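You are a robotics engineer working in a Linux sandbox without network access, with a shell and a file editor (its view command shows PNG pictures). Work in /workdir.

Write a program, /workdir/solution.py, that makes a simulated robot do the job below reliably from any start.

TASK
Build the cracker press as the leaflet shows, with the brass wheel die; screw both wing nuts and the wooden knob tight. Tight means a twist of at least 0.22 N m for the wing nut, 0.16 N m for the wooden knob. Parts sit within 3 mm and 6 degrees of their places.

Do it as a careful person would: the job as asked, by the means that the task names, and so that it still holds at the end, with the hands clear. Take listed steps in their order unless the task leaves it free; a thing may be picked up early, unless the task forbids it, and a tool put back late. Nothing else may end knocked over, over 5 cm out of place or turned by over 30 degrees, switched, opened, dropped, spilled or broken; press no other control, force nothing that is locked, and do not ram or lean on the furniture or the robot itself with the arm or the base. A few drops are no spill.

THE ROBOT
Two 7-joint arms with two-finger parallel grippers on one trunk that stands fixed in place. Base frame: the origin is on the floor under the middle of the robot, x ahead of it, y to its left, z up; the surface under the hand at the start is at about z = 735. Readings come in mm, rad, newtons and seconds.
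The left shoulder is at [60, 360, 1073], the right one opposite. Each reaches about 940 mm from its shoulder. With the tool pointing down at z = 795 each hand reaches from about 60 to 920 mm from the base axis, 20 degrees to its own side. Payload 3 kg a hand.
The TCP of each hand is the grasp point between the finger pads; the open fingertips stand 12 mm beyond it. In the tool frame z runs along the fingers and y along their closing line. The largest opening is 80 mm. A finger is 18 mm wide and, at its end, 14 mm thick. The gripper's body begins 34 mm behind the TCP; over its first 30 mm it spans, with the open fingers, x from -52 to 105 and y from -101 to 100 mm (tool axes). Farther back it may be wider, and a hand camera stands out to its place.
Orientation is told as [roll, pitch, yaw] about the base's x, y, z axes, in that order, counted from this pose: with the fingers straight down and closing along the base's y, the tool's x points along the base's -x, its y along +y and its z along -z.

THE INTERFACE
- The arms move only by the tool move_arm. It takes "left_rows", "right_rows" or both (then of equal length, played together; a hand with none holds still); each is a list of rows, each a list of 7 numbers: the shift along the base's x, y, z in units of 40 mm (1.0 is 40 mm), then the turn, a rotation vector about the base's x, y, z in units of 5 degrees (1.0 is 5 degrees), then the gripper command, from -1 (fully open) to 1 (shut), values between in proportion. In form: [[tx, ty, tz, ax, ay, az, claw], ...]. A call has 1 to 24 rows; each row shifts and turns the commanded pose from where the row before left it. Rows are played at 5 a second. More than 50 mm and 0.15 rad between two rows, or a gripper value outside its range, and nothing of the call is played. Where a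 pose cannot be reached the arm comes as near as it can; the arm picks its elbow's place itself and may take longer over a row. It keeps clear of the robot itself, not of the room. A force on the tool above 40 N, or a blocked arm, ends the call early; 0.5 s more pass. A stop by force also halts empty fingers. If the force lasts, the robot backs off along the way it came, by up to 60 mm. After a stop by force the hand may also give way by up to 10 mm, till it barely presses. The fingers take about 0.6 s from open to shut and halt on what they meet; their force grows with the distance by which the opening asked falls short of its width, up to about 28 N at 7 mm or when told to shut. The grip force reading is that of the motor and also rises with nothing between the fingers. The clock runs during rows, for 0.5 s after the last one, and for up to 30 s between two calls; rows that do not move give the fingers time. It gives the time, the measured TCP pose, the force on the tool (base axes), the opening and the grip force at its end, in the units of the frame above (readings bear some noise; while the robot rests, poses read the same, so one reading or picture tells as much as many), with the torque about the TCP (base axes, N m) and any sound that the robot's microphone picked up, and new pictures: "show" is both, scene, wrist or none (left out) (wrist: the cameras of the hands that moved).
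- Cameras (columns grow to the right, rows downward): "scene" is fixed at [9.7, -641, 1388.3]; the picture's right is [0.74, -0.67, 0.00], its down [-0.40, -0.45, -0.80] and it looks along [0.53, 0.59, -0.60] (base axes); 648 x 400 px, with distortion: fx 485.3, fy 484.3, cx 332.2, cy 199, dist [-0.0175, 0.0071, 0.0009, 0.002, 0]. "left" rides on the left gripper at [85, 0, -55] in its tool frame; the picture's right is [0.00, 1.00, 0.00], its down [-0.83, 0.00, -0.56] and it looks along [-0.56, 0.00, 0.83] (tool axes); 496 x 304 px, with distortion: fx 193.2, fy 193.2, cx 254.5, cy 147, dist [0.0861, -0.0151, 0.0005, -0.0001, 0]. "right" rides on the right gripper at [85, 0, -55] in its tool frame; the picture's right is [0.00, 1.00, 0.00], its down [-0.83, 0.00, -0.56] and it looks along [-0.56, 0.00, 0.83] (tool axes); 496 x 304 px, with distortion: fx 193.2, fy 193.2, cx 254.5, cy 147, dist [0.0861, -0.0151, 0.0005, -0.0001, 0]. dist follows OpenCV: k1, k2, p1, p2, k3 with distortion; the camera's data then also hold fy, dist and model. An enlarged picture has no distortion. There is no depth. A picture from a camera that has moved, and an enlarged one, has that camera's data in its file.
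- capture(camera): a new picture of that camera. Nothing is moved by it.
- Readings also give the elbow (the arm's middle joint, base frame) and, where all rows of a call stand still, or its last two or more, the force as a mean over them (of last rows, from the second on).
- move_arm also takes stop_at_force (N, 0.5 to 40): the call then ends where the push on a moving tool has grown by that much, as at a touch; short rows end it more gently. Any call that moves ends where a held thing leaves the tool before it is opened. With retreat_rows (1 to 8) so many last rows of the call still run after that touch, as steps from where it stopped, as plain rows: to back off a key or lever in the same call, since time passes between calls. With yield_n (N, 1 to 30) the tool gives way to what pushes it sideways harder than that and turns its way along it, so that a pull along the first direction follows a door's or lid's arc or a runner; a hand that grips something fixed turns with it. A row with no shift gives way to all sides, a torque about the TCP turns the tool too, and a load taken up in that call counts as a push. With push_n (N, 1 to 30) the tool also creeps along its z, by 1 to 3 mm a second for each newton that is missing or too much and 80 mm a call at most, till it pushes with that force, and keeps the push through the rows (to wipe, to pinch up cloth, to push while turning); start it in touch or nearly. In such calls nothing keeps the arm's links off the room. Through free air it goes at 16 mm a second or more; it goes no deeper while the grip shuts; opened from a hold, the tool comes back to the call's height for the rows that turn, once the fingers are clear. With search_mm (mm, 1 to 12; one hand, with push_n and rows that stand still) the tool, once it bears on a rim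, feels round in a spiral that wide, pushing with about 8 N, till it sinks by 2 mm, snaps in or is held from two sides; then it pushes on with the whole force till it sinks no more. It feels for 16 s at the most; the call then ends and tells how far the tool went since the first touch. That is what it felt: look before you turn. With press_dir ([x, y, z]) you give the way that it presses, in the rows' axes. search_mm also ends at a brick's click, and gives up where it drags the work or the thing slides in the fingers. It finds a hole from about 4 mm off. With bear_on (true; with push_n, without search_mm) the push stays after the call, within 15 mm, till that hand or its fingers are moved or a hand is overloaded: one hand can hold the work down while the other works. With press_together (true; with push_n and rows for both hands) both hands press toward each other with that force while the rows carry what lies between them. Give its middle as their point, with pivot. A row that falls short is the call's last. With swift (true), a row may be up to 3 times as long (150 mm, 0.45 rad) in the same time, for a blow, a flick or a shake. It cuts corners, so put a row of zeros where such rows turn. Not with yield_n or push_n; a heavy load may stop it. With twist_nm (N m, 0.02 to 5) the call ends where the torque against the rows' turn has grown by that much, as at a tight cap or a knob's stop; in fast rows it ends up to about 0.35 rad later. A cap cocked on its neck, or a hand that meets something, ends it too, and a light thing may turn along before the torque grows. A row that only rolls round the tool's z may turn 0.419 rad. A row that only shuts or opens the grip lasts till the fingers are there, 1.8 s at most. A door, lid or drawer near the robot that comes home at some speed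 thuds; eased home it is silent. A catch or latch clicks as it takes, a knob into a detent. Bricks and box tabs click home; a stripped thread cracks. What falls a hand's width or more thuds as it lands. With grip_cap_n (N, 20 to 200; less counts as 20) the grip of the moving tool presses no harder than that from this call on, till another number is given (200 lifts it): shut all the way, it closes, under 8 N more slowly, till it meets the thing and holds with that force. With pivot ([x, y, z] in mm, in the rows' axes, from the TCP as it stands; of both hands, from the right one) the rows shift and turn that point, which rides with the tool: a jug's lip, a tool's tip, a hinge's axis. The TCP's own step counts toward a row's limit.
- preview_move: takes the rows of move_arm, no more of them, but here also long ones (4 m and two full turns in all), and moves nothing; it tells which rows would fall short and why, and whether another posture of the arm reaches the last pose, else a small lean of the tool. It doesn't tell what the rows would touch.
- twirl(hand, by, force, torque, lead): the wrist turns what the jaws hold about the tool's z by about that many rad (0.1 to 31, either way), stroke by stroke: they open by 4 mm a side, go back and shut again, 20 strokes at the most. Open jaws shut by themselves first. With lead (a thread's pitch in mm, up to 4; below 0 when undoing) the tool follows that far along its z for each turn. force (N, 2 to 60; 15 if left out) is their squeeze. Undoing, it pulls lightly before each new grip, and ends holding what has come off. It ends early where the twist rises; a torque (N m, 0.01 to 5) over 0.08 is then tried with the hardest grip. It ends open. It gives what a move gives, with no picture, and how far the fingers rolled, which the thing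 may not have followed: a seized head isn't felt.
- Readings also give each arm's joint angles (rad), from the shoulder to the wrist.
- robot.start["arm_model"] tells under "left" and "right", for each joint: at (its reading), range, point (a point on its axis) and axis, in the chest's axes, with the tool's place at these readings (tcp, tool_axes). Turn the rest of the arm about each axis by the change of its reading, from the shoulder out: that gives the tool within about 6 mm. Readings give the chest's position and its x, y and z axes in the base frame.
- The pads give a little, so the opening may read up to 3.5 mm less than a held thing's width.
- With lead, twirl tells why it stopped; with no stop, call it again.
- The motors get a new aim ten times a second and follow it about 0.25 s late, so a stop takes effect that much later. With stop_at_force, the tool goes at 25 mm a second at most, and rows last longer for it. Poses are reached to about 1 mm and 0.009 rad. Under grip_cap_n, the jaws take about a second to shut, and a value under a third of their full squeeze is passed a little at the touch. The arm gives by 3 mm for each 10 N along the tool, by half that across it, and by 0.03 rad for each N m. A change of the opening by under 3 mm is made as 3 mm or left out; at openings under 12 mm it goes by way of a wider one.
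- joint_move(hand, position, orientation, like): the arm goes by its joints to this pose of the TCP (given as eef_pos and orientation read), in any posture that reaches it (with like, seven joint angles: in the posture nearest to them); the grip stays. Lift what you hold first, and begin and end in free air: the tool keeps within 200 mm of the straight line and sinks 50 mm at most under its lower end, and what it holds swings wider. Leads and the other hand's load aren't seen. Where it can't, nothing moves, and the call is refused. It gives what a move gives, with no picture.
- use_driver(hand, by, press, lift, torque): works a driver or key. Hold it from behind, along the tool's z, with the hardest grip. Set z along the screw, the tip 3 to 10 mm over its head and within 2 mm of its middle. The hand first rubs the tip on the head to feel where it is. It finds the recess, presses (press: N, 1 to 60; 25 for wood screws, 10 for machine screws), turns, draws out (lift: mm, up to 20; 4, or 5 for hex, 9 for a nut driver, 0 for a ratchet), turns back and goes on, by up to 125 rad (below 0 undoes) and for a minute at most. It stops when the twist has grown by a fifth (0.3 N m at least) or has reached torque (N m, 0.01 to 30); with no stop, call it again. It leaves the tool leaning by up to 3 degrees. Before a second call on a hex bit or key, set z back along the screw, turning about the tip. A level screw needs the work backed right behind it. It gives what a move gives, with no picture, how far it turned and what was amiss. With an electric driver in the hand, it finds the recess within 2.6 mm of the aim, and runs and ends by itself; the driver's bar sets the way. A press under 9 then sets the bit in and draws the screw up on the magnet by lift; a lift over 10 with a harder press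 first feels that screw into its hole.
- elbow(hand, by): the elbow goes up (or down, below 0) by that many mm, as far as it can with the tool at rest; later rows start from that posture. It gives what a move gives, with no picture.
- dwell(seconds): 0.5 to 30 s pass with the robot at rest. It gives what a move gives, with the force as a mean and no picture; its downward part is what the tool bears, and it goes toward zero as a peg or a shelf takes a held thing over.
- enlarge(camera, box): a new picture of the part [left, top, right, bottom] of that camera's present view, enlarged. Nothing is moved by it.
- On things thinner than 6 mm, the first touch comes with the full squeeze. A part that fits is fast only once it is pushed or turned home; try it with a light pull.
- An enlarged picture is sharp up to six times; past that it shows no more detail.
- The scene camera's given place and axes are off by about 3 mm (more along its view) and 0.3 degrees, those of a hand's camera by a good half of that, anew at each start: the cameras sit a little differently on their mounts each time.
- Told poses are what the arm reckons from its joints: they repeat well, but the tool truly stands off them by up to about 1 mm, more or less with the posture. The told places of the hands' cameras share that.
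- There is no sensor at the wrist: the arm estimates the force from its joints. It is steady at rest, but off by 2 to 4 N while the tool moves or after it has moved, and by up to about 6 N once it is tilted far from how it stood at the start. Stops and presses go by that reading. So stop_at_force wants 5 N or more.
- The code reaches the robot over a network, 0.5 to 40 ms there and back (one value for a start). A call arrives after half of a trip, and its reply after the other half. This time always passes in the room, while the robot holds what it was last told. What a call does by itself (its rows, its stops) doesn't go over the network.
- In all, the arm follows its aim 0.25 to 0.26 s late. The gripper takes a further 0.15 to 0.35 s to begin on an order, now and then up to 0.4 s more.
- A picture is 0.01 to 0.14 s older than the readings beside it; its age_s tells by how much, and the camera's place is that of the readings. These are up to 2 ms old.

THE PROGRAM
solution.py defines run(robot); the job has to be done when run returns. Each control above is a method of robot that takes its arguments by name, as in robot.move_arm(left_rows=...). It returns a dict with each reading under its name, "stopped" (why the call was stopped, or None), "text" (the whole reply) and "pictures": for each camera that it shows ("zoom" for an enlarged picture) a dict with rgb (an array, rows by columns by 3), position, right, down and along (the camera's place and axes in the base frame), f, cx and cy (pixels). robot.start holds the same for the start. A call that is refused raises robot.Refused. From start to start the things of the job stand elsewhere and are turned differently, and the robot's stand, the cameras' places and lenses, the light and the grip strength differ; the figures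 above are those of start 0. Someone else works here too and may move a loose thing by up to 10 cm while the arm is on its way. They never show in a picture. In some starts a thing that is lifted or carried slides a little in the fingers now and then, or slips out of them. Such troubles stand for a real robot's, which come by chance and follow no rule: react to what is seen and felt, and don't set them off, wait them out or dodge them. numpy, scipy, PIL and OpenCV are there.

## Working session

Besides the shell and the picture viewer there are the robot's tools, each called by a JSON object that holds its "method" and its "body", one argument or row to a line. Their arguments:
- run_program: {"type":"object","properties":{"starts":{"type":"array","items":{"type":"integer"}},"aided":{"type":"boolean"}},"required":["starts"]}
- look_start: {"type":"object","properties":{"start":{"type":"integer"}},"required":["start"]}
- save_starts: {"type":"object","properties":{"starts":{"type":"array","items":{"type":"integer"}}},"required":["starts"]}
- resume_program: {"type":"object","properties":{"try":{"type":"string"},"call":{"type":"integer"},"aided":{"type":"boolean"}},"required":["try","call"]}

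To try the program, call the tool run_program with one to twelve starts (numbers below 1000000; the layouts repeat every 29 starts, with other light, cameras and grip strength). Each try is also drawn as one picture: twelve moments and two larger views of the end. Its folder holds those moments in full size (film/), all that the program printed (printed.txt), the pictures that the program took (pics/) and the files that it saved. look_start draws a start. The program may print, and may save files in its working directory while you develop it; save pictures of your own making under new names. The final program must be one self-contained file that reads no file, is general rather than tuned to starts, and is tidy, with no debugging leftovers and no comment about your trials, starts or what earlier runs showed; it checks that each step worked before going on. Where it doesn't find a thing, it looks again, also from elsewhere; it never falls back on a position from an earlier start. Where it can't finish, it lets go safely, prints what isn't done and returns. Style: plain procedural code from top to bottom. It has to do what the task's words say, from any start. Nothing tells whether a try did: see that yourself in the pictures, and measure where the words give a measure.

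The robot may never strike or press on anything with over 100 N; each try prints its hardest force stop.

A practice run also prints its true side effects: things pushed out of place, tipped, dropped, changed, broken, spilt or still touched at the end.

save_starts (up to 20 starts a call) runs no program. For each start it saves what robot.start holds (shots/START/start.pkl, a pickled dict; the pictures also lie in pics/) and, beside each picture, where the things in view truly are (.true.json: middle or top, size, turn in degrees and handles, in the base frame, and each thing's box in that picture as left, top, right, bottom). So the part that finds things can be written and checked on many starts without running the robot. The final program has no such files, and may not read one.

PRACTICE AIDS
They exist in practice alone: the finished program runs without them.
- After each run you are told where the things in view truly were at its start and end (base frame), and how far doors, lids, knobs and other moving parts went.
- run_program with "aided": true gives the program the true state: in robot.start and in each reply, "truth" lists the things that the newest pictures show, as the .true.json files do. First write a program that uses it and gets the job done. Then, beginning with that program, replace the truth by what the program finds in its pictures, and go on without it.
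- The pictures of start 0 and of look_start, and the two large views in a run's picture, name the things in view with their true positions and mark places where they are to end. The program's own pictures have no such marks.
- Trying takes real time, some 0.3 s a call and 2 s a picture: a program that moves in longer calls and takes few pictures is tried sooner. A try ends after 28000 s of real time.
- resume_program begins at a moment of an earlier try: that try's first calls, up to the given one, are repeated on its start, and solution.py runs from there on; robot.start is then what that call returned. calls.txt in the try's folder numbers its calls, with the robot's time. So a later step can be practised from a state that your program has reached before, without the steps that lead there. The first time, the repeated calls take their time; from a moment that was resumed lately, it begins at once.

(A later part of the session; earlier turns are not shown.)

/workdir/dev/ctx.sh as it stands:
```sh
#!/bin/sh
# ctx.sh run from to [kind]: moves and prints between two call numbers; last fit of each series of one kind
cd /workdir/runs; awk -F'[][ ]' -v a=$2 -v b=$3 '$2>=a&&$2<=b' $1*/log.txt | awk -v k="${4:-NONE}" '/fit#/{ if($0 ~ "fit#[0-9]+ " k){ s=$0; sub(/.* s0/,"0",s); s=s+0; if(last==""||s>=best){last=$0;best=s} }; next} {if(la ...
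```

{"method": "run_program", "body": {
  "starts": [48,45,46,47],
  "aided": true
}}

```text
start 48: the program ran to its end; ended at 887 s after 418 calls; force stops 0; side effects: cp barrel was dropped, not set down; cp plunger was dropped, not set down; cp yoke was dropped, not set down; picture: runs/032_start48/film.png
truly, at the start (base frame, mm): press base middle [624.0, 57.0, 830.0], turned 112.0 degrees; steel drip dish middle [852.0, 383.0, 744.0], turned -159.0 degrees; short black spacer middle [571.0, 203.0, 758.0], turned 93.0 degrees; long white spacer middle [700.0, 255.0, 786.0], turned -90.0 degrees; short black spacer middle [538.0, 362.0, 764.0], turned 166.0 degrees; long white spacer middle [760.0, 255.0, 786.0], turned -90.0 degrees; die holder middle [635.0, 375.0, 761.0], turned -90.0 degrees; red top plate middle [735.0, 375.0, 755.0], turned -90.0 degrees; brass wheel die middle [630.0, -234.0, 752.0], turned -84.0 degrees; press barrel middle [710.0, -182.0, 781.0], turned -159.0 degrees; plunger middle [707.0, -253.0, 811.0], turned -122.0 degrees; blue stop ring middle [581.0, -269.0, 748.0], turned -79.0 degrees; wing nut middle [547.0, -218.0, 749.0], turned -50.0 degrees; wing nut middle [501.0, -272.0, 743.0], turned -9.0 degrees; wooden knob middle [624.0, -336.0, 761.0], turned -75.0 degrees; steel ribbon die middle [622.0, -157.0, 752.0], turned -84.0 degrees
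truly, at the end (base frame, mm): press base middle [624.0, 57.0, 830.0], turned 112.0 degrees; steel drip dish middle [624.0, 59.0, 762.0], turned 48.0 degrees; short black spacer middle [602.0, 110.0, 776.0], turned 80.0 degrees; long white spacer middle [645.0, 5.0, 852.0], turned -127.0 degrees; short black spacer middle [644.0, 5.0, 776.0], turned 140.0 degrees; long white spacer middle [602.0, 109.0, 852.0], turned -130.0 degrees; die holder middle [623.0, 57.0, 811.0], turned -68.0 degrees; red top plate middle [724.0, 101.0, 741.0], turned -55.0 degrees; press barrel middle [623.0, 56.0, 857.0], turned -143.0 degrees; plunger middle [624.0, 56.0, 887.0], turned -67.0 degrees; blue stop ring middle [581.0, -269.0, 748.0], turned -79.0 degrees; wing nut middle [545.0, -215.0, 750.0], turned -50.0 degrees; wing nut middle [501.0, -272.0, 743.0], turned -9.0 degrees; wooden knob middle [624.0, -336.0, 761.0], turned -75.0 degrees; press parts tray middle [655.0, 340.0, 747.0], turned -90.0 degrees; press fittings tray middle [650.0, -232.0, 741.0], turned -84.0 degrees
die: the die slipped out of the fingers
barrel: the barrel slipped out of the fingers
barrel: the barrel cannot be taken
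plunger: the plunger slipped out of the fingers
top plate: the top plate slipped out of the fingers
top plate: the top plate cannot be taken
top plate: the top plate cannot be taken
top plate: the top plate cannot be taken
top plate: the top plate cannot be taken
top plate: the top plate cannot be taken
top plate: the top plate cannot be taken
top plate: the top plate cannot be taken
top plate: the top plate cannot be taken
NOT DONE 9

start 45: the program ran to its end; ended at 1719 s after 905 calls; force stops 0; side effects: none; picture: runs/032_start45/film.png
truly, at the start (base frame, mm): press base middle [476.0, 10.0, 830.0], turned 166.0 degrees; steel drip dish middle [400.0, 266.0, 750.0], turned -97.0 degrees; short black spacer middle [493.0, 428.0, 758.0], turned -155.0 degrees; long white spacer middle [548.0, 201.0, 786.0], turned -95.0 degrees; short black spacer middle [432.0, 323.0, 764.0], turned 15.0 degrees; long white spacer middle [608.0, 196.0, 786.0], turned -95.0 degrees; die holder middle [493.0, 326.0, 761.0], turned -95.0 degrees; red top plate middle [684.0, 295.0, 748.0], turned -26.0 degrees; brass wheel die middle [477.0, -289.0, 752.0], turned -75.0 degrees; press barrel middle [554.0, -191.0, 781.0], turned -75.0 degrees; plunger middle [571.0, -290.0, 811.0], turned 61.0 degrees; blue stop ring middle [444.0, -394.0, 748.0], turned 26.0 degrees; wing nut middle [358.0, -212.0, 749.0], turned -61.0 degrees; wing nut middle [400.0, -304.0, 751.0], turned -75.0 degrees; wooden knob middle [568.0, -375.0, 761.0], turned 164.0 degrees; steel ribbon die middle [457.0, -214.0, 752.0], turned -75.0 degrees
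truly, at the end (base frame, mm): press base middle [476.0, 8.0, 830.0], turned 166.0 degrees; steel drip dish middle [474.0, 8.0, 762.0], turned -151.0 degrees; short black spacer middle [530.0, -6.0, 776.0], turned -180.0 degrees; short black spacer middle [421.0, 23.0, 776.0], turned -44.0 degrees; long white spacer middle [422.0, 23.0, 852.0], turned -159.0 degrees; die holder middle [476.0, 8.0, 811.0], turned -14.0 degrees; red top plate middle [476.0, 9.0, 903.0], turned -14.0 degrees; press barrel middle [476.0, 8.0, 857.0], turned -39.0 degrees; plunger middle [477.0, 9.0, 887.0], turned 79.0 degrees; blue stop ring middle [477.0, 10.0, 916.0], turned -79.0 degrees; wing nut middle [421.0, 22.0, 920.0], turned 143.0 degrees; wing nut middle [530.0, -6.0, 920.0], turned -41.0 degrees; wooden knob middle [477.0, 9.0, 965.0], turned -61.0 degrees; press parts tray middle [510.0, 290.0, 747.0], turned -95.0 degrees; press fittings tray middle [496.0, -284.0, 741.0], turned -75.0 degrees; steel ribbon die middle [457.0, -214.0, 752.0], turned -75.0 degrees
plunger: the plunger does not go on
plunger: the plunger does not go on
white spacer: the white spacer slipped out of the fingers
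white spacer: the white spacer slipped out of the fingers
top plate: the top plate slipped out of the fingers
nut: the nut slipped out of the fingers
nut: the nut slipped out of the fingers
ring: the ring slipped out of the fingers
ring: the ring is not between the fingers
ring: the ring is not between the fingers
ring: the ring is not between the fingers
ring: the ring is not between the fingers
ring: the ring is not between the fingers
knob: the knob slipped out of the fingers

start 46: the program ran to its end; ended at 1561 s after 839 calls; force stops 0; side effects: none; picture: runs/032_start46/film.png
truly, at the start (base frame, mm): press base middle [569.0, -7.0, 830.0], turned -144.0 degrees; steel drip dish middle [447.0, 234.0, 750.0], turned 134.0 degrees; short black spacer middle [392.0, 372.0, 758.0], turned -144.0 degrees; long white spacer middle [600.0, 205.0, 786.0], turned -90.0 degrees; short black spacer middle [511.0, 187.0, 764.0], turned -109.0 degrees; long white spacer middle [660.0, 205.0, 786.0], turned -90.0 degrees; die holder middle [535.0, 325.0, 761.0], turned -90.0 degrees; red top plate middle [704.0, 315.0, 750.0], turned -22.0 degrees; brass wheel die middle [488.0, -266.0, 752.0], turned -95.0 degrees; press barrel middle [613.0, -196.0, 781.0], turned 15.0 degrees; plunger middle [556.0, -363.0, 811.0], turned -100.0 degrees; blue stop ring middle [557.0, -262.0, 748.0], turned -4.0 degrees; wing nut middle [400.0, -172.0, 749.0], turned 10.0 degrees; wing nut middle [403.0, -242.0, 749.0], turned 122.0 degrees; wooden knob middle [491.0, -344.0, 761.0], turned -95.0 degrees; steel ribbon die middle [495.0, -188.0, 752.0], turned -95.0 degrees
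truly, at the end (base frame, mm): press base middle [575.0, -13.0, 830.0], turned -151.0 degrees; steel drip dish middle [576.0, -14.0, 762.0], turned 23.0 degrees; short black spacer middle [624.0, 14.0, 776.0], turned -180.0 degrees; long white spacer middle [526.0, -40.0, 852.0], turned -136.0 degrees; short black spacer middle [526.0, -41.0, 776.0], turned -160.0 degrees; long white spacer middle [624.0, 14.0, 852.0], turned -112.0 degrees; die holder middle [575.0, -13.0, 811.0], turned -151.0 degrees; red top plate middle [576.0, -13.0, 903.0], turned -150.0 degrees; press barrel middle [575.0, -13.0, 857.0], turned 29.0 degrees; plunger middle [576.0, -12.0, 887.0], turned -149.0 degrees; blue stop ring middle [576.0, -12.0, 916.0], turned 8.0 degrees; wing nut middle [624.0, 14.0, 920.0], turned 130.0 degrees; wing nut middle [526.0, -41.0, 920.0], turned -54.0 degrees; wooden knob middle [576.0, -12.0, 965.0], turned -111.0 degrees; press parts tray middle [555.0, 290.0, 747.0], turned -90.0 degrees; press fittings tray middle [508.0, -267.0, 741.0], turned -95.0 degrees
black spacer: the black spacer slipped out of the fingers
white spacer: the white spacer slipped out of the fingers
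white spacer: the white spacer is not where it was
top plate: the top plate slipped out of the fingers
nut: the nut slipped out of the fingers
nut: the nut slipped out of the fingers
nut: the nut slipped out of the fingers
ring: the ring slipped out of the fingers
knob: the knob slipped out of the fingers

start 47: the program ran to its end; ended at 1608 s after 781 calls; force stops 0; side effects: none; picture: runs/032_start47/film.png
truly, at the start (base frame, mm): press base middle [625.0, 16.0, 830.0], turned -172.0 degrees; steel drip dish middle [558.0, 156.0, 750.0], turned -96.0 degrees; short black spacer middle [503.0, 366.0, 758.0], turned -133.0 degrees; long white spacer middle [700.0, 155.0, 786.0], turned -90.0 degrees; short black spacer middle [707.0, 244.0, 764.0], turned 61.0 degrees; long white spacer middle [760.0, 155.0, 786.0], turned -90.0 degrees; die holder middle [635.0, 275.0, 761.0], turned -90.0 degrees; red top plate middle [818.0, 257.0, 749.0], turned -156.0 degrees; brass wheel die middle [598.0, -332.0, 752.0], turned -86.0 degrees; press barrel middle [687.0, -265.0, 781.0], turned -92.0 degrees; plunger middle [669.0, -389.0, 811.0], turned 60.0 degrees; blue stop ring middle [554.0, -403.0, 748.0], turned -21.0 degrees; wing nut middle [515.0, -260.0, 751.0], turned -86.0 degrees; wing nut middle [657.0, -172.0, 743.0], turned -38.0 degrees; wooden knob middle [510.0, -340.0, 761.0], turned 97.0 degrees; steel ribbon die middle [592.0, -255.0, 752.0], turned -86.0 degrees
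truly, at the end (base frame, mm): press base middle [625.0, 15.0, 830.0], turned -172.0 degrees; steel drip dish middle [625.0, 14.0, 762.0], turned -148.0 degrees; short black spacer middle [570.0, 7.0, 776.0], turned -170.0 degrees; long white spacer middle [570.0, 7.0, 852.0], turned -57.0 degrees; short black spacer middle [681.0, 23.0, 776.0], turned 43.0 degrees; long white spacer middle [681.0, 22.0, 852.0], turned -68.0 degrees; die holder middle [625.0, 15.0, 811.0], turned -172.0 degrees; red top plate middle [625.0, 14.0, 903.0], turned -172.0 degrees; press barrel middle [625.0, 15.0, 857.0], turned -94.0 degrees; plunger middle [625.0, 15.0, 887.0], turned 100.0 degrees; blue stop ring middle [651.0, 27.0, 916.0], turned -64.0 degrees; wing nut middle [681.0, 23.0, 920.0], turned -53.0 degrees; wing nut middle [570.0, 7.0, 920.0], turned -46.0 degrees; wooden knob middle [510.0, -340.0, 761.0], turned 97.0 degrees; press fittings tray middle [618.0, -331.0, 741.0], turned -86.0 degrees; steel ribbon die middle [592.0, -255.0, 752.0], turned -86.0 degrees
plunger: the plunger slipped out of the fingers
white spacer: the white spacer slipped out of the fingers
top plate: the top plate slipped out of the fingers
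top plate: the top plate cannot be taken
nut: the nut slipped out of the fingers
ring: the ring slipped out of the fingers
ring: no ring is to be found
ring: no ring is to be found
ring: the left hand was stopped: the pose is out of its reach
ring: the left hand was stopped: the pose is out of its reach
ring: the left hand was stopped: the pose is out of its reach
ring: the left hand was stopped: the pose is out of its reach
ring: the left hand was stopped: the pose is out of its reach
ring: the left hand was stopped: the pose is out of its reach
NOT DONE 12
```

```bash
cd /workdir/dev; g() { grep "find_\|DROP\|PRINT\|plan_sh" ../runs/$1/log.txt | sed 's/np.float64//; s/\(0\.[0-9][0-9]\)[0-9]*/\1/' | cut -c1-120; }; g 032_start48 | sed -n '5,22p'; echo; g 032_start45 | grep -A22 "DROP ring" | head -30; echo; g 032_start47 | grep -A8 "DROP top"; g 032_start47 | grep -A9 "DROP ring"
```

```text
[174 289s] TEST DROP barrel (684.6 -60.2 1016.7 y33.6 t0.0)
[176 293s] PRINT barrel: the barrel slipped out of the fingers
[183 307s] find_anyhow -> ('(630.9 -406.1 758.8 h-0.0 t88.9)', (0.42)) cpu 7.8
[190 329s] find_anyhow -> ('(518.0 -364.8 767.4 h106.4 t91.4)', (0.14)) cpu 4.0
[190 329s] find_anyhow -> ('(701.8 -58.8 769.2 h117.2 t88.7)', (0.27)) cpu 10.0
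[196 353s] find_anyhow -> ('(694.5 -46.0 758.8 h117.4 t89.4)', (0.61)) cpu 5.7
[196 353s] plan_shift -> None cpu 1.8
[196 353s] plan_shove -> None cpu 23.6
[196 353s] PRINT barrel: the barrel cannot be taken
[202 395s] find_anyhow -> ('(694.2 -45.3 758.3 h116.0 t86.8)', (0.48)) cpu 6.6
[208 412s] find_anyhow -> ('(694.6 -46.0 758.9 h117.4 t89.6)', (0.61)) cpu 5.3
[208 412s] plan_shift -> ('right', '(0.0 2.4 37.4 y90.0 t84.0)', 48, False) cpu 2.1
[222 448s] plan_shift -> ('right', '(0.0 3.7 39.6 y90.0 t72.0)', 48, True) cpu 1.5
[267 521s] TEST DROP plunger (690.4 -153.4 1016.9 y50.5 t0.0)
[269 525s] PRINT plunger: the plunger slipped out of the fingers
[275 535s] find_anyhow -> ('(689.5 -148.4 741.0 h-18.1 t0.0)', (0.48)) cpu 10.1
[281 557s] find_anyhow -> ('(688.9 -147.7 741.1 h50.1 t0.0)', (0.67)) cpu 3.8
[365 678s] TEST DROP top plate (663.7 73.7 993.6 y-67.5 t0.0)

[631 1147s] TEST DROP ring (478.9 38.6 991.8 y86.4 t0.0)
[633 1151s] PRINT ring: the ring slipped out of the fingers
[642 1168s] find_anyhow -> ('(508.4 133.3 749.4 h127.5 t87.5)', (0.75)) cpu 3.3
[642 1168s] plan_shift -> ('left', '(-0.0 2.4 23.1 y-90.0 t96.0)', 30, False) cpu 4.8
[650 1190s] PRINT ring: the ring is not between the fingers
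[658 1202s] find_anyhow -> ('(510.3 133.8 749.7 h132.6 t90.3)', (0.69)) cpu 2.9
[658 1202s] plan_shift -> ('left', '(0.0 1.8 23.5 y90.0 t92.0)', 30, True) cpu 5.8
[665 1222s] PRINT ring: the ring is not between the fingers
[674 1237s] find_anyhow -> ('(510.7 133.9 749.8 h133.1 t90.5)', (0.74)) cpu 3.0
[674 1237s] plan_shove -> ('left', '(551.4 146.2 753.7 y-1.9 t42.0)', array([-30.9, -16.5])) cpu 10.9
[682 1265s] plan_shift -> None cpu 0.1
[682 1265s] plan_shove -> ('left', '(468.5 145.0 750.0 y20.3 t0.0)', array([182.3, -31.2])) cpu 2.7
[691 1291s] plan_shift -> ('left', '(0.0 1.8 23.7 y90.0 t92.0)', 30, True) cpu 7.8
[698 1311s] PRINT ring: the ring is not between the fingers
[707 1326s] find_anyhow -> ('(624.8 135.5 749.7 h154.7 t89.1)', (0.71)) cpu 2.2
[707 1326s] plan_shift -> ('left', '(0.0 1.8 23.7 y90.0 t92.0)', 30, True) cpu 6.8
[714 1345s] PRINT ring: the ring is not between the fingers
[723 1361s] find_anyhow -> ('(624.5 135.5 749.7 h155.2 t89.4)', (0.68)) cpu 2.7
[723 1361s] plan_shove -> ('left', '(659.4 161.0 753.3 y-39.8 t30.0)', array([-22.4, -26.9])) cpu 6.2
[731 1384s] plan_shift -> ('left', '(-0.0 1.8 23.2 y-90.0 t92.0)', 30, False) cpu 15.1
[738 1412s] PRINT ring: the ring is not between the fingers
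[746 1424s] find_anyhow -> ('(622.9 133.8 749.7 h-69.7 t89.5)', (0.70)) cpu 2.7
[746 1424s] plan_shift -> None cpu 0.2

[258 416s] TEST DROP top plate (636.6 -68.5 993.9 y7.5 t0.1)
[260 420s] PRINT top plate: the top plate slipped out of the fingers
[268 434s] find_anyhow -> ('(636.2 -69.8 732.4 h7.4 t1.4)', (0.86)) cpu 6.9
[268 434s] plan_shift -> None cpu 0.1
[268 434s] plan_shove -> None cpu 21.9
[268 434s] PRINT top plate: the top plate cannot be taken
[275 476s] find_anyhow -> ('(636.2 -69.5 734.6 h7.4 t1.5)', (0.80)) cpu 8.1
[275 476s] plan_shift -> None cpu 0.2
[275 476s] plan_shove -> ('right', '(546.5 -81.4 748.7 y97.6 t0.0)', array([94.2, 12.6])) cpu 1.1
[565 998s] TEST DROP ring (652.6 25.0 991.8 y19.1 t0.0)
[567 1001s] PRINT ring: the ring slipped out of the fingers
[576 1018s] find_anyhow -> ('(727.2 121.4 753.0 h0.0 t0.0)', (0.09)) cpu 7.9
[582 1037s] find_anyhow -> ('(624.9 14.6 909.0 h7.7 t0.0)', 0.0) cpu 0.9
[582 1037s] find_anyhow -> ('(733.0 69.7 752.9 h-177.6 t90.2)', (0.09)) cpu 7.8
[588 1057s] find_anyhow -> ('(648.9 100.0 738.4 h-0.0 t0.0)', (0.09)) cpu 2.8
[604 1078s] find_anyhow -> ('(650.2 -65.3 764.6 h80.4 t90.8)', (0.09)) cpu 23.4
[611 1113s] find_anyhow -> ('(709.7 15.4 753.5 h-0.0 t0.0)', (0.08)) cpu 2.0
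[627 1134s] find_anyhow -> ('(624.7 12.7 914.5 h7.7 t0.0)', (0.09)) cpu 34.7
[634 1177s] find_anyhow -> ('(625.1 14.8 935.8 h7.7 t0.0)', (0.09)) cpu 4.9
```

```bash
cd /workdir/dev; n=$(grep "plunger does not" ../runs/032_start45/log.txt | head -1 | awk -F'[][ ]' '{print $2}'); ./ctx.sh 032_start45 $((n-17)) $((n+9)) plunger 150 | grep -v "find " ; echo; grep "fit#[0-9]* base" ../runs/032_start46/log.txt | grep "s0.[6-9]" | awk '{print $1,$(NF-2)}' | uniq -f1 | tr '\n' ' '
```

```text
[166 257s]    mv r 1 (570.5 -288.8 857.0 y61.7 t0.1) w9.6 q7 -52   
[166 257s] TEST DROP plunger (570.5 -289.0 887.0 y61.9 t0.1)
[167 259s]    mv r 7 (570.9 -288.9 887.1 y61.7 t0.1) w18.8 q7 -53   
[168 260s]    mv r 1 (570.9 -288.9 887.1 y61.7 t0.1) w6.4 q7 -53   
[169 264s]    mv r 19 (446.4 27.0 1057.2 y150.8 t0.1) w6.4 q7 -106   
[172 268s]    mv r 13 (484.2 43.6 1057.9 y76.0 t0.3) w6.4 q7 -31   
[175 268s] fit#292 plunger [69, 71] (483.5 44.0 917.7 h78.1 t0.4) moved [-0.4  0.   0.3] s0.68 err [-0.3  0.5  5.7] yaw 76 tilt 0
[176 271s]    mv r 5 (476.3 8.3 1048.7 y73.6 t0.3) w6.4 q7 -32   
[178 272s]    mv r 2 (475.4 9.2 1042.5 y73.7 t0.2) w6.4 q7 -31   
[179 278s]    mv r 22 (476.6 9.8 963.0 y73.6 t0.3) w6.4 q7 -29 {12} STOP the force on the tool changed by as much as was asked; the commanded p 
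[180 295s]    mv r 2 (476.2 8.9 962.5 y74.7 t0.3) w6.4 q7 -31 {'push_n': 8, 'search_mm': 4}  
[180 295s] 
[181 296s]    mv r 4 (475.8 10.0 962.5 y73.8 t0.6) w6.4 q7 -30 {12} STOP the force on the tool changed by as much as was asked; the commanded p 
[182 314s]    mv r 2 (476.4 10.7 962.6 y73.8 t1.1) w6.4 q7 -29 {'push_n': 8, 'search_mm': 4}  
[182 314s] 
[183 316s]    mv r 9 (475.8 10.0 1045.0 y73.8 t1.1) w6.4 q7 -32   
[183 316s] PRINT plunger: the plunger does not go on
[184 319s]    mv r 13 (446.3 28.0 1082.7 y148.7 t0.4) w6.4 q7 -103   
[187 322s]    mv r 12 (485.4 43.2 1082.3 y73.9 t0.4) w6.4 q7 -29   
[190 322s] fit#323 plunger [75, 77] (483.9 41.2 935.6 h79.6 t1.0) moved [ 1.8  0.2 -5.6] s0.61 err [-0.4  1.2 -1.4] yaw 89 tilt 1
[191 327s]    mv r 7 (477.3 10.8 1049.2 y66.4 t0.3) w6.4 q7 -24   

[47 -144 
```

```bash
cd /workdir/dev; grep "fit#[0-9]* \(base\|holder\|top plate\)" ../runs/032_start46/log.txt | grep "base" | sed 's/.*^//' | awk '{for(i=1;i<=NF;i++) if($i=="yaw") print $1, $(i+1)}' | uniq -f1 | tr '\n' ' '; echo; grep "DROP\|PRINT\|plan_sh\|checkpoint" ../runs/032_start46/log.txt | cut -c1-110 | sed -n '12,34p'; grep -B1 "out of its reach" ../runs/032_start47/log.txt | head -3 | cut -c1-200;  grep -B4 "out of its reach" ../runs/032_start47/log.txt | head -4 | cut -c1-120
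```

```text
[47 -144 
[219 396s] ==== checkpoint 5 real 805
[241 427s] ==== checkpoint 6 real 872
[265 463s] ==== checkpoint 7 real 936
[276 477s] TEST DROP white spacer (609.0 -7.6 1059.9 y-96.8 t0.0)
[278 482s] PRINT white spacer: the white spacer slipped out of the fingers
[285 496s] plan_shift -> ('right', '(0.0 2.4 71.7 y90.0 t88.0)', 18, False) cpu 7.9
[300 545s] plan_shift -> ('left', '(-0.0 4.3 76.0 y90.0 t60.0)', 18, True) cpu 7.4
[303 560s] plan_shift -> ('left', '(-0.0 6.6 78.7 y-90.0 t52.0)', 18, True) cpu 5.2
[308 575s] plan_shift -> ('left', '(-0.0 6.6 78.8 y-90.0 t52.0)', 18, True) cpu 5.4
[312 588s] PRINT white spacer: the white spacer is not where it was
[320 601s] plan_shift -> ('left', '(0.0 5.3 78.3 y-90.0 t52.0)', 18, True) cpu 7.0
[360 688s] ==== checkpoint 8 real 1304
[368 702s] TEST DROP top plate (705.4 313.9 790.6 y-21.3 t6.7)
[370 705s] PRINT top plate: the top plate slipped out of the fingers
[402 757s] ==== checkpoint 9 real 1397
[402 757s] plan_shift -> ('right', '(0.0 7.4 15.6 y-90.0 t52.0)', 37, True) cpu 1.2
[414 782s] TEST DROP nut (435.6 -245.5 899.4 y150.0 t30.8)
[416 785s] PRINT nut: the nut slipped out of the fingers
[425 802s] plan_shift -> ('right', '(0.0 6.5 10.2 y90.0 t72.0)', 37, True) cpu 1.8
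[523 973s] ==== checkpoint 10 real 1800
[523 973s] plan_shift -> ('right', '(0.0 15.0 6.2 y90.0 t89.1)', 16, False) cpu 3.3
[532 988s] TEST DROP nut (408.2 -81.5 924.3 y66.9 t0.0)
[534 995s] PRINT nut: the nut slipped out of the fingers
[750 1540s]    mv l 15 (758.7 150.6 998.9 y-80.8 t14.4) w80.0 F [-1.6  1.2  0.6] Mz-0.03 q7 -38   
[750 1540s] PRINT ring: the left hand was stopped: the pose is out of its reach
--
[748 1512s] fit#1088 ring [229, 230, 231, 238, 239, 240, 241, 242, 243, 244, 245] (622.9 12.9 957.8 h7.7 t0.0) moved [-2
[748 1512s] find_anyhow -> ('(759.4 89.0 749.6 h161.7 t89.9)', np.float64(0.09669839461643702)) cpu 22.3
[749 1537s]    mv r 11 (459.8 -430.8 1029.7 y0.2 t0.0) w80.0 F [ 0.3  2.7 -1.4] Mz0.03 q7 -27   
[750 1540s]    mv l 15 (758.7 150.6 998.9 y-80.8 t14.4) w80.0 F [-1.6  1.2  0.6] Mz-0.03 q7 -38   
```

```bash
cd /workdir/dev; ls -la; wc -l p[1-9]_*.py; cat build.sh
```

```text
total 8916
drwxr-xr-x 3 agent agent    4096 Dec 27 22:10 .
drwxr-xr-x 7 agent agent    4096 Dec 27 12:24 ..
-rw-r--r-- 1 agent agent    3876 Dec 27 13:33 ba.py
-rw-r--r-- 1 agent agent     837 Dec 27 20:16 bad.py
-rw-r--r-- 1 agent agent   47895 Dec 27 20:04 bad1.pkl
-rw-r--r-- 1 agent agent   60040 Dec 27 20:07 bad2.pkl
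-rwxr-xr-x 1 agent agent     324 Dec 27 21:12 build.sh
-rwxr-xr-x 1 agent agent     468 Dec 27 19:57 ctx.sh
-rw-r--r-- 1 agent agent    1368 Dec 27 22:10 drops.py
-rw-r--r-- 1 agent agent    3575 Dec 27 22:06 e.py
-rw-r--r-- 1 agent agent    1022 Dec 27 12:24 e1.py
-rw-r--r-- 1 agent agent    7570 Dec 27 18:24 e2.py
-rw-r--r-- 1 agent agent    1201 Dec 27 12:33 e3.py
-rw-r--r-- 1 agent agent    1517 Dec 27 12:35 e4.py
-rw-r--r-- 1 agent agent    1074 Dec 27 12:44 e5.py
-rw-r--r-- 1 agent agent     922 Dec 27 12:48 e6.py
-rw-r--r-- 1 agent agent     404 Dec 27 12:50 e7.py
-rw-r--r-- 1 agent agent     279 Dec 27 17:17 ed.py
-rw-r--r-- 1 agent agent    4200 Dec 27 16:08 hook.py
-rw-r--r-- 1 agent agent    1200 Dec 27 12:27 io0.py
-rwxr-xr-x 1 agent agent     252 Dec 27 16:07 lg.sh
-rw-r--r-- 1 agent agent    2453 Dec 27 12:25 lib0.py
-rw-r--r-- 1 agent agent     512 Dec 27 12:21 list.py
-rw-r--r-- 1 agent agent   13467 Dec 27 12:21 list.txt
-rw-r--r-- 1 agent agent  911882 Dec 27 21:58 m.png
-rw-r--r-- 1 agent agent  459881 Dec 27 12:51 m2.png
-rw-r--r-- 1 agent agent    2191 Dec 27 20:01 mc.py
-rw-r--r-- 1 agent agent    1100 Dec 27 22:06 mc2.py
-rw-r--r-- 1 agent agent     520 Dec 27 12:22 mont.py
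-rw-r--r-- 1 agent agent 2213756 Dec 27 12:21 mont0.png
-rw-r--r-- 1 agent agent 2120966 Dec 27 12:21 mont12.png
-rw-r--r-- 1 agent agent  849894 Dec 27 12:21 mont18.png
-rw-r--r-- 1 agent agent 2137426 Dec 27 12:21 mont6.png
-rw-r--r-- 1 agent agent     364 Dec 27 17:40 o0.txt
-rw-r--r-- 1 agent agent     763 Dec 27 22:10 o1.txt
-rw-r--r-- 1 agent agent     459 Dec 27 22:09 o2.txt
-rw-r--r-- 1 agent agent   11205 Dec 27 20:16 p1_shapes.py
-rw-r--r-- 1 agent agent   17681 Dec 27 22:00 p2_vision.py
-rw-r--r-- 1 agent agent    9346 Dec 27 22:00 p3_motion.py
-rw-r--r-- 1 agent agent    7376 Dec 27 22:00 p4_look.py
-rw-r--r-- 1 agent agent    4480 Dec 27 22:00 p5_take.py
-rw-r--r-- 1 agent agent   11466 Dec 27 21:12 p6_build.py
-rw-r--r-- 1 agent agent   14742 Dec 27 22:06 p7_shift.py
-rw-r--r-- 1 agent agent    3107 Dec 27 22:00 p8_seek.py
-rw-r--r-- 1 agent agent    2823 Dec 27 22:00 p9_job.py
-rw-r--r-- 1 agent agent     497 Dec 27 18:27 pl0.txt
-rw-r--r-- 1 agent agent     307 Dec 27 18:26 pl1.txt
-rw-r--r-- 1 agent agent    1574 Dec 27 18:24 plan.py
-rw-r--r-- 1 agent agent     900 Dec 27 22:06 r1.py
-rw-r--r-- 1 agent agent    1391 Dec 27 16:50 r2.py
-rw-r--r-- 1 agent agent    2268 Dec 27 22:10 r3.py
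-rw-r--r-- 1 agent agent     723 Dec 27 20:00 sc.py
drwxr-xr-x 2 agent agent    4096 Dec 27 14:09 stock
-rw-r--r-- 1 agent agent     965 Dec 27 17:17 stock.py
-rw-r--r-- 1 agent agent     972 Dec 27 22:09 t.py
-rw-r--r-- 1 agent agent     819 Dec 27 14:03 t2.py
-rw-r--r-- 1 agent agent    3446 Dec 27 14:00 tv.py
-rw-r--r-- 1 agent agent    2034 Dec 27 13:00 tv2.py
-rw-r--r-- 1 agent agent    1643 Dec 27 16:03 why.py
-rw-r--r-- 1 agent agent   11715 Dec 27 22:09 worse1.pkl
-rw-r--r-- 1 agent agent   11750 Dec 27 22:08 worse2.pkl
  268 p1_shapes.py
  329 p2_vision.py
  229 p3_motion.py
  156 p4_look.py
   98 p5_take.py
  234 p6_build.py
  279 p7_shift.py
   59 p8_seek.py
   80 p9_job.py
 1732 total
#!/bin/sh
# build.sh [runner]  -> solution.py (with dev hook if a runner is given)
cd /workdir/dev
if [ -n "$1" ]; then cat p[1-9]_*.py hook.py $1 > ../solution.py; else cat p[1-9]_*.py > ../solution.py; fi
python -m pyflakes ../solution.py 2>/dev/null; python -c "import ast;ast.parse(open('/workdir/solution.py').read())"
```

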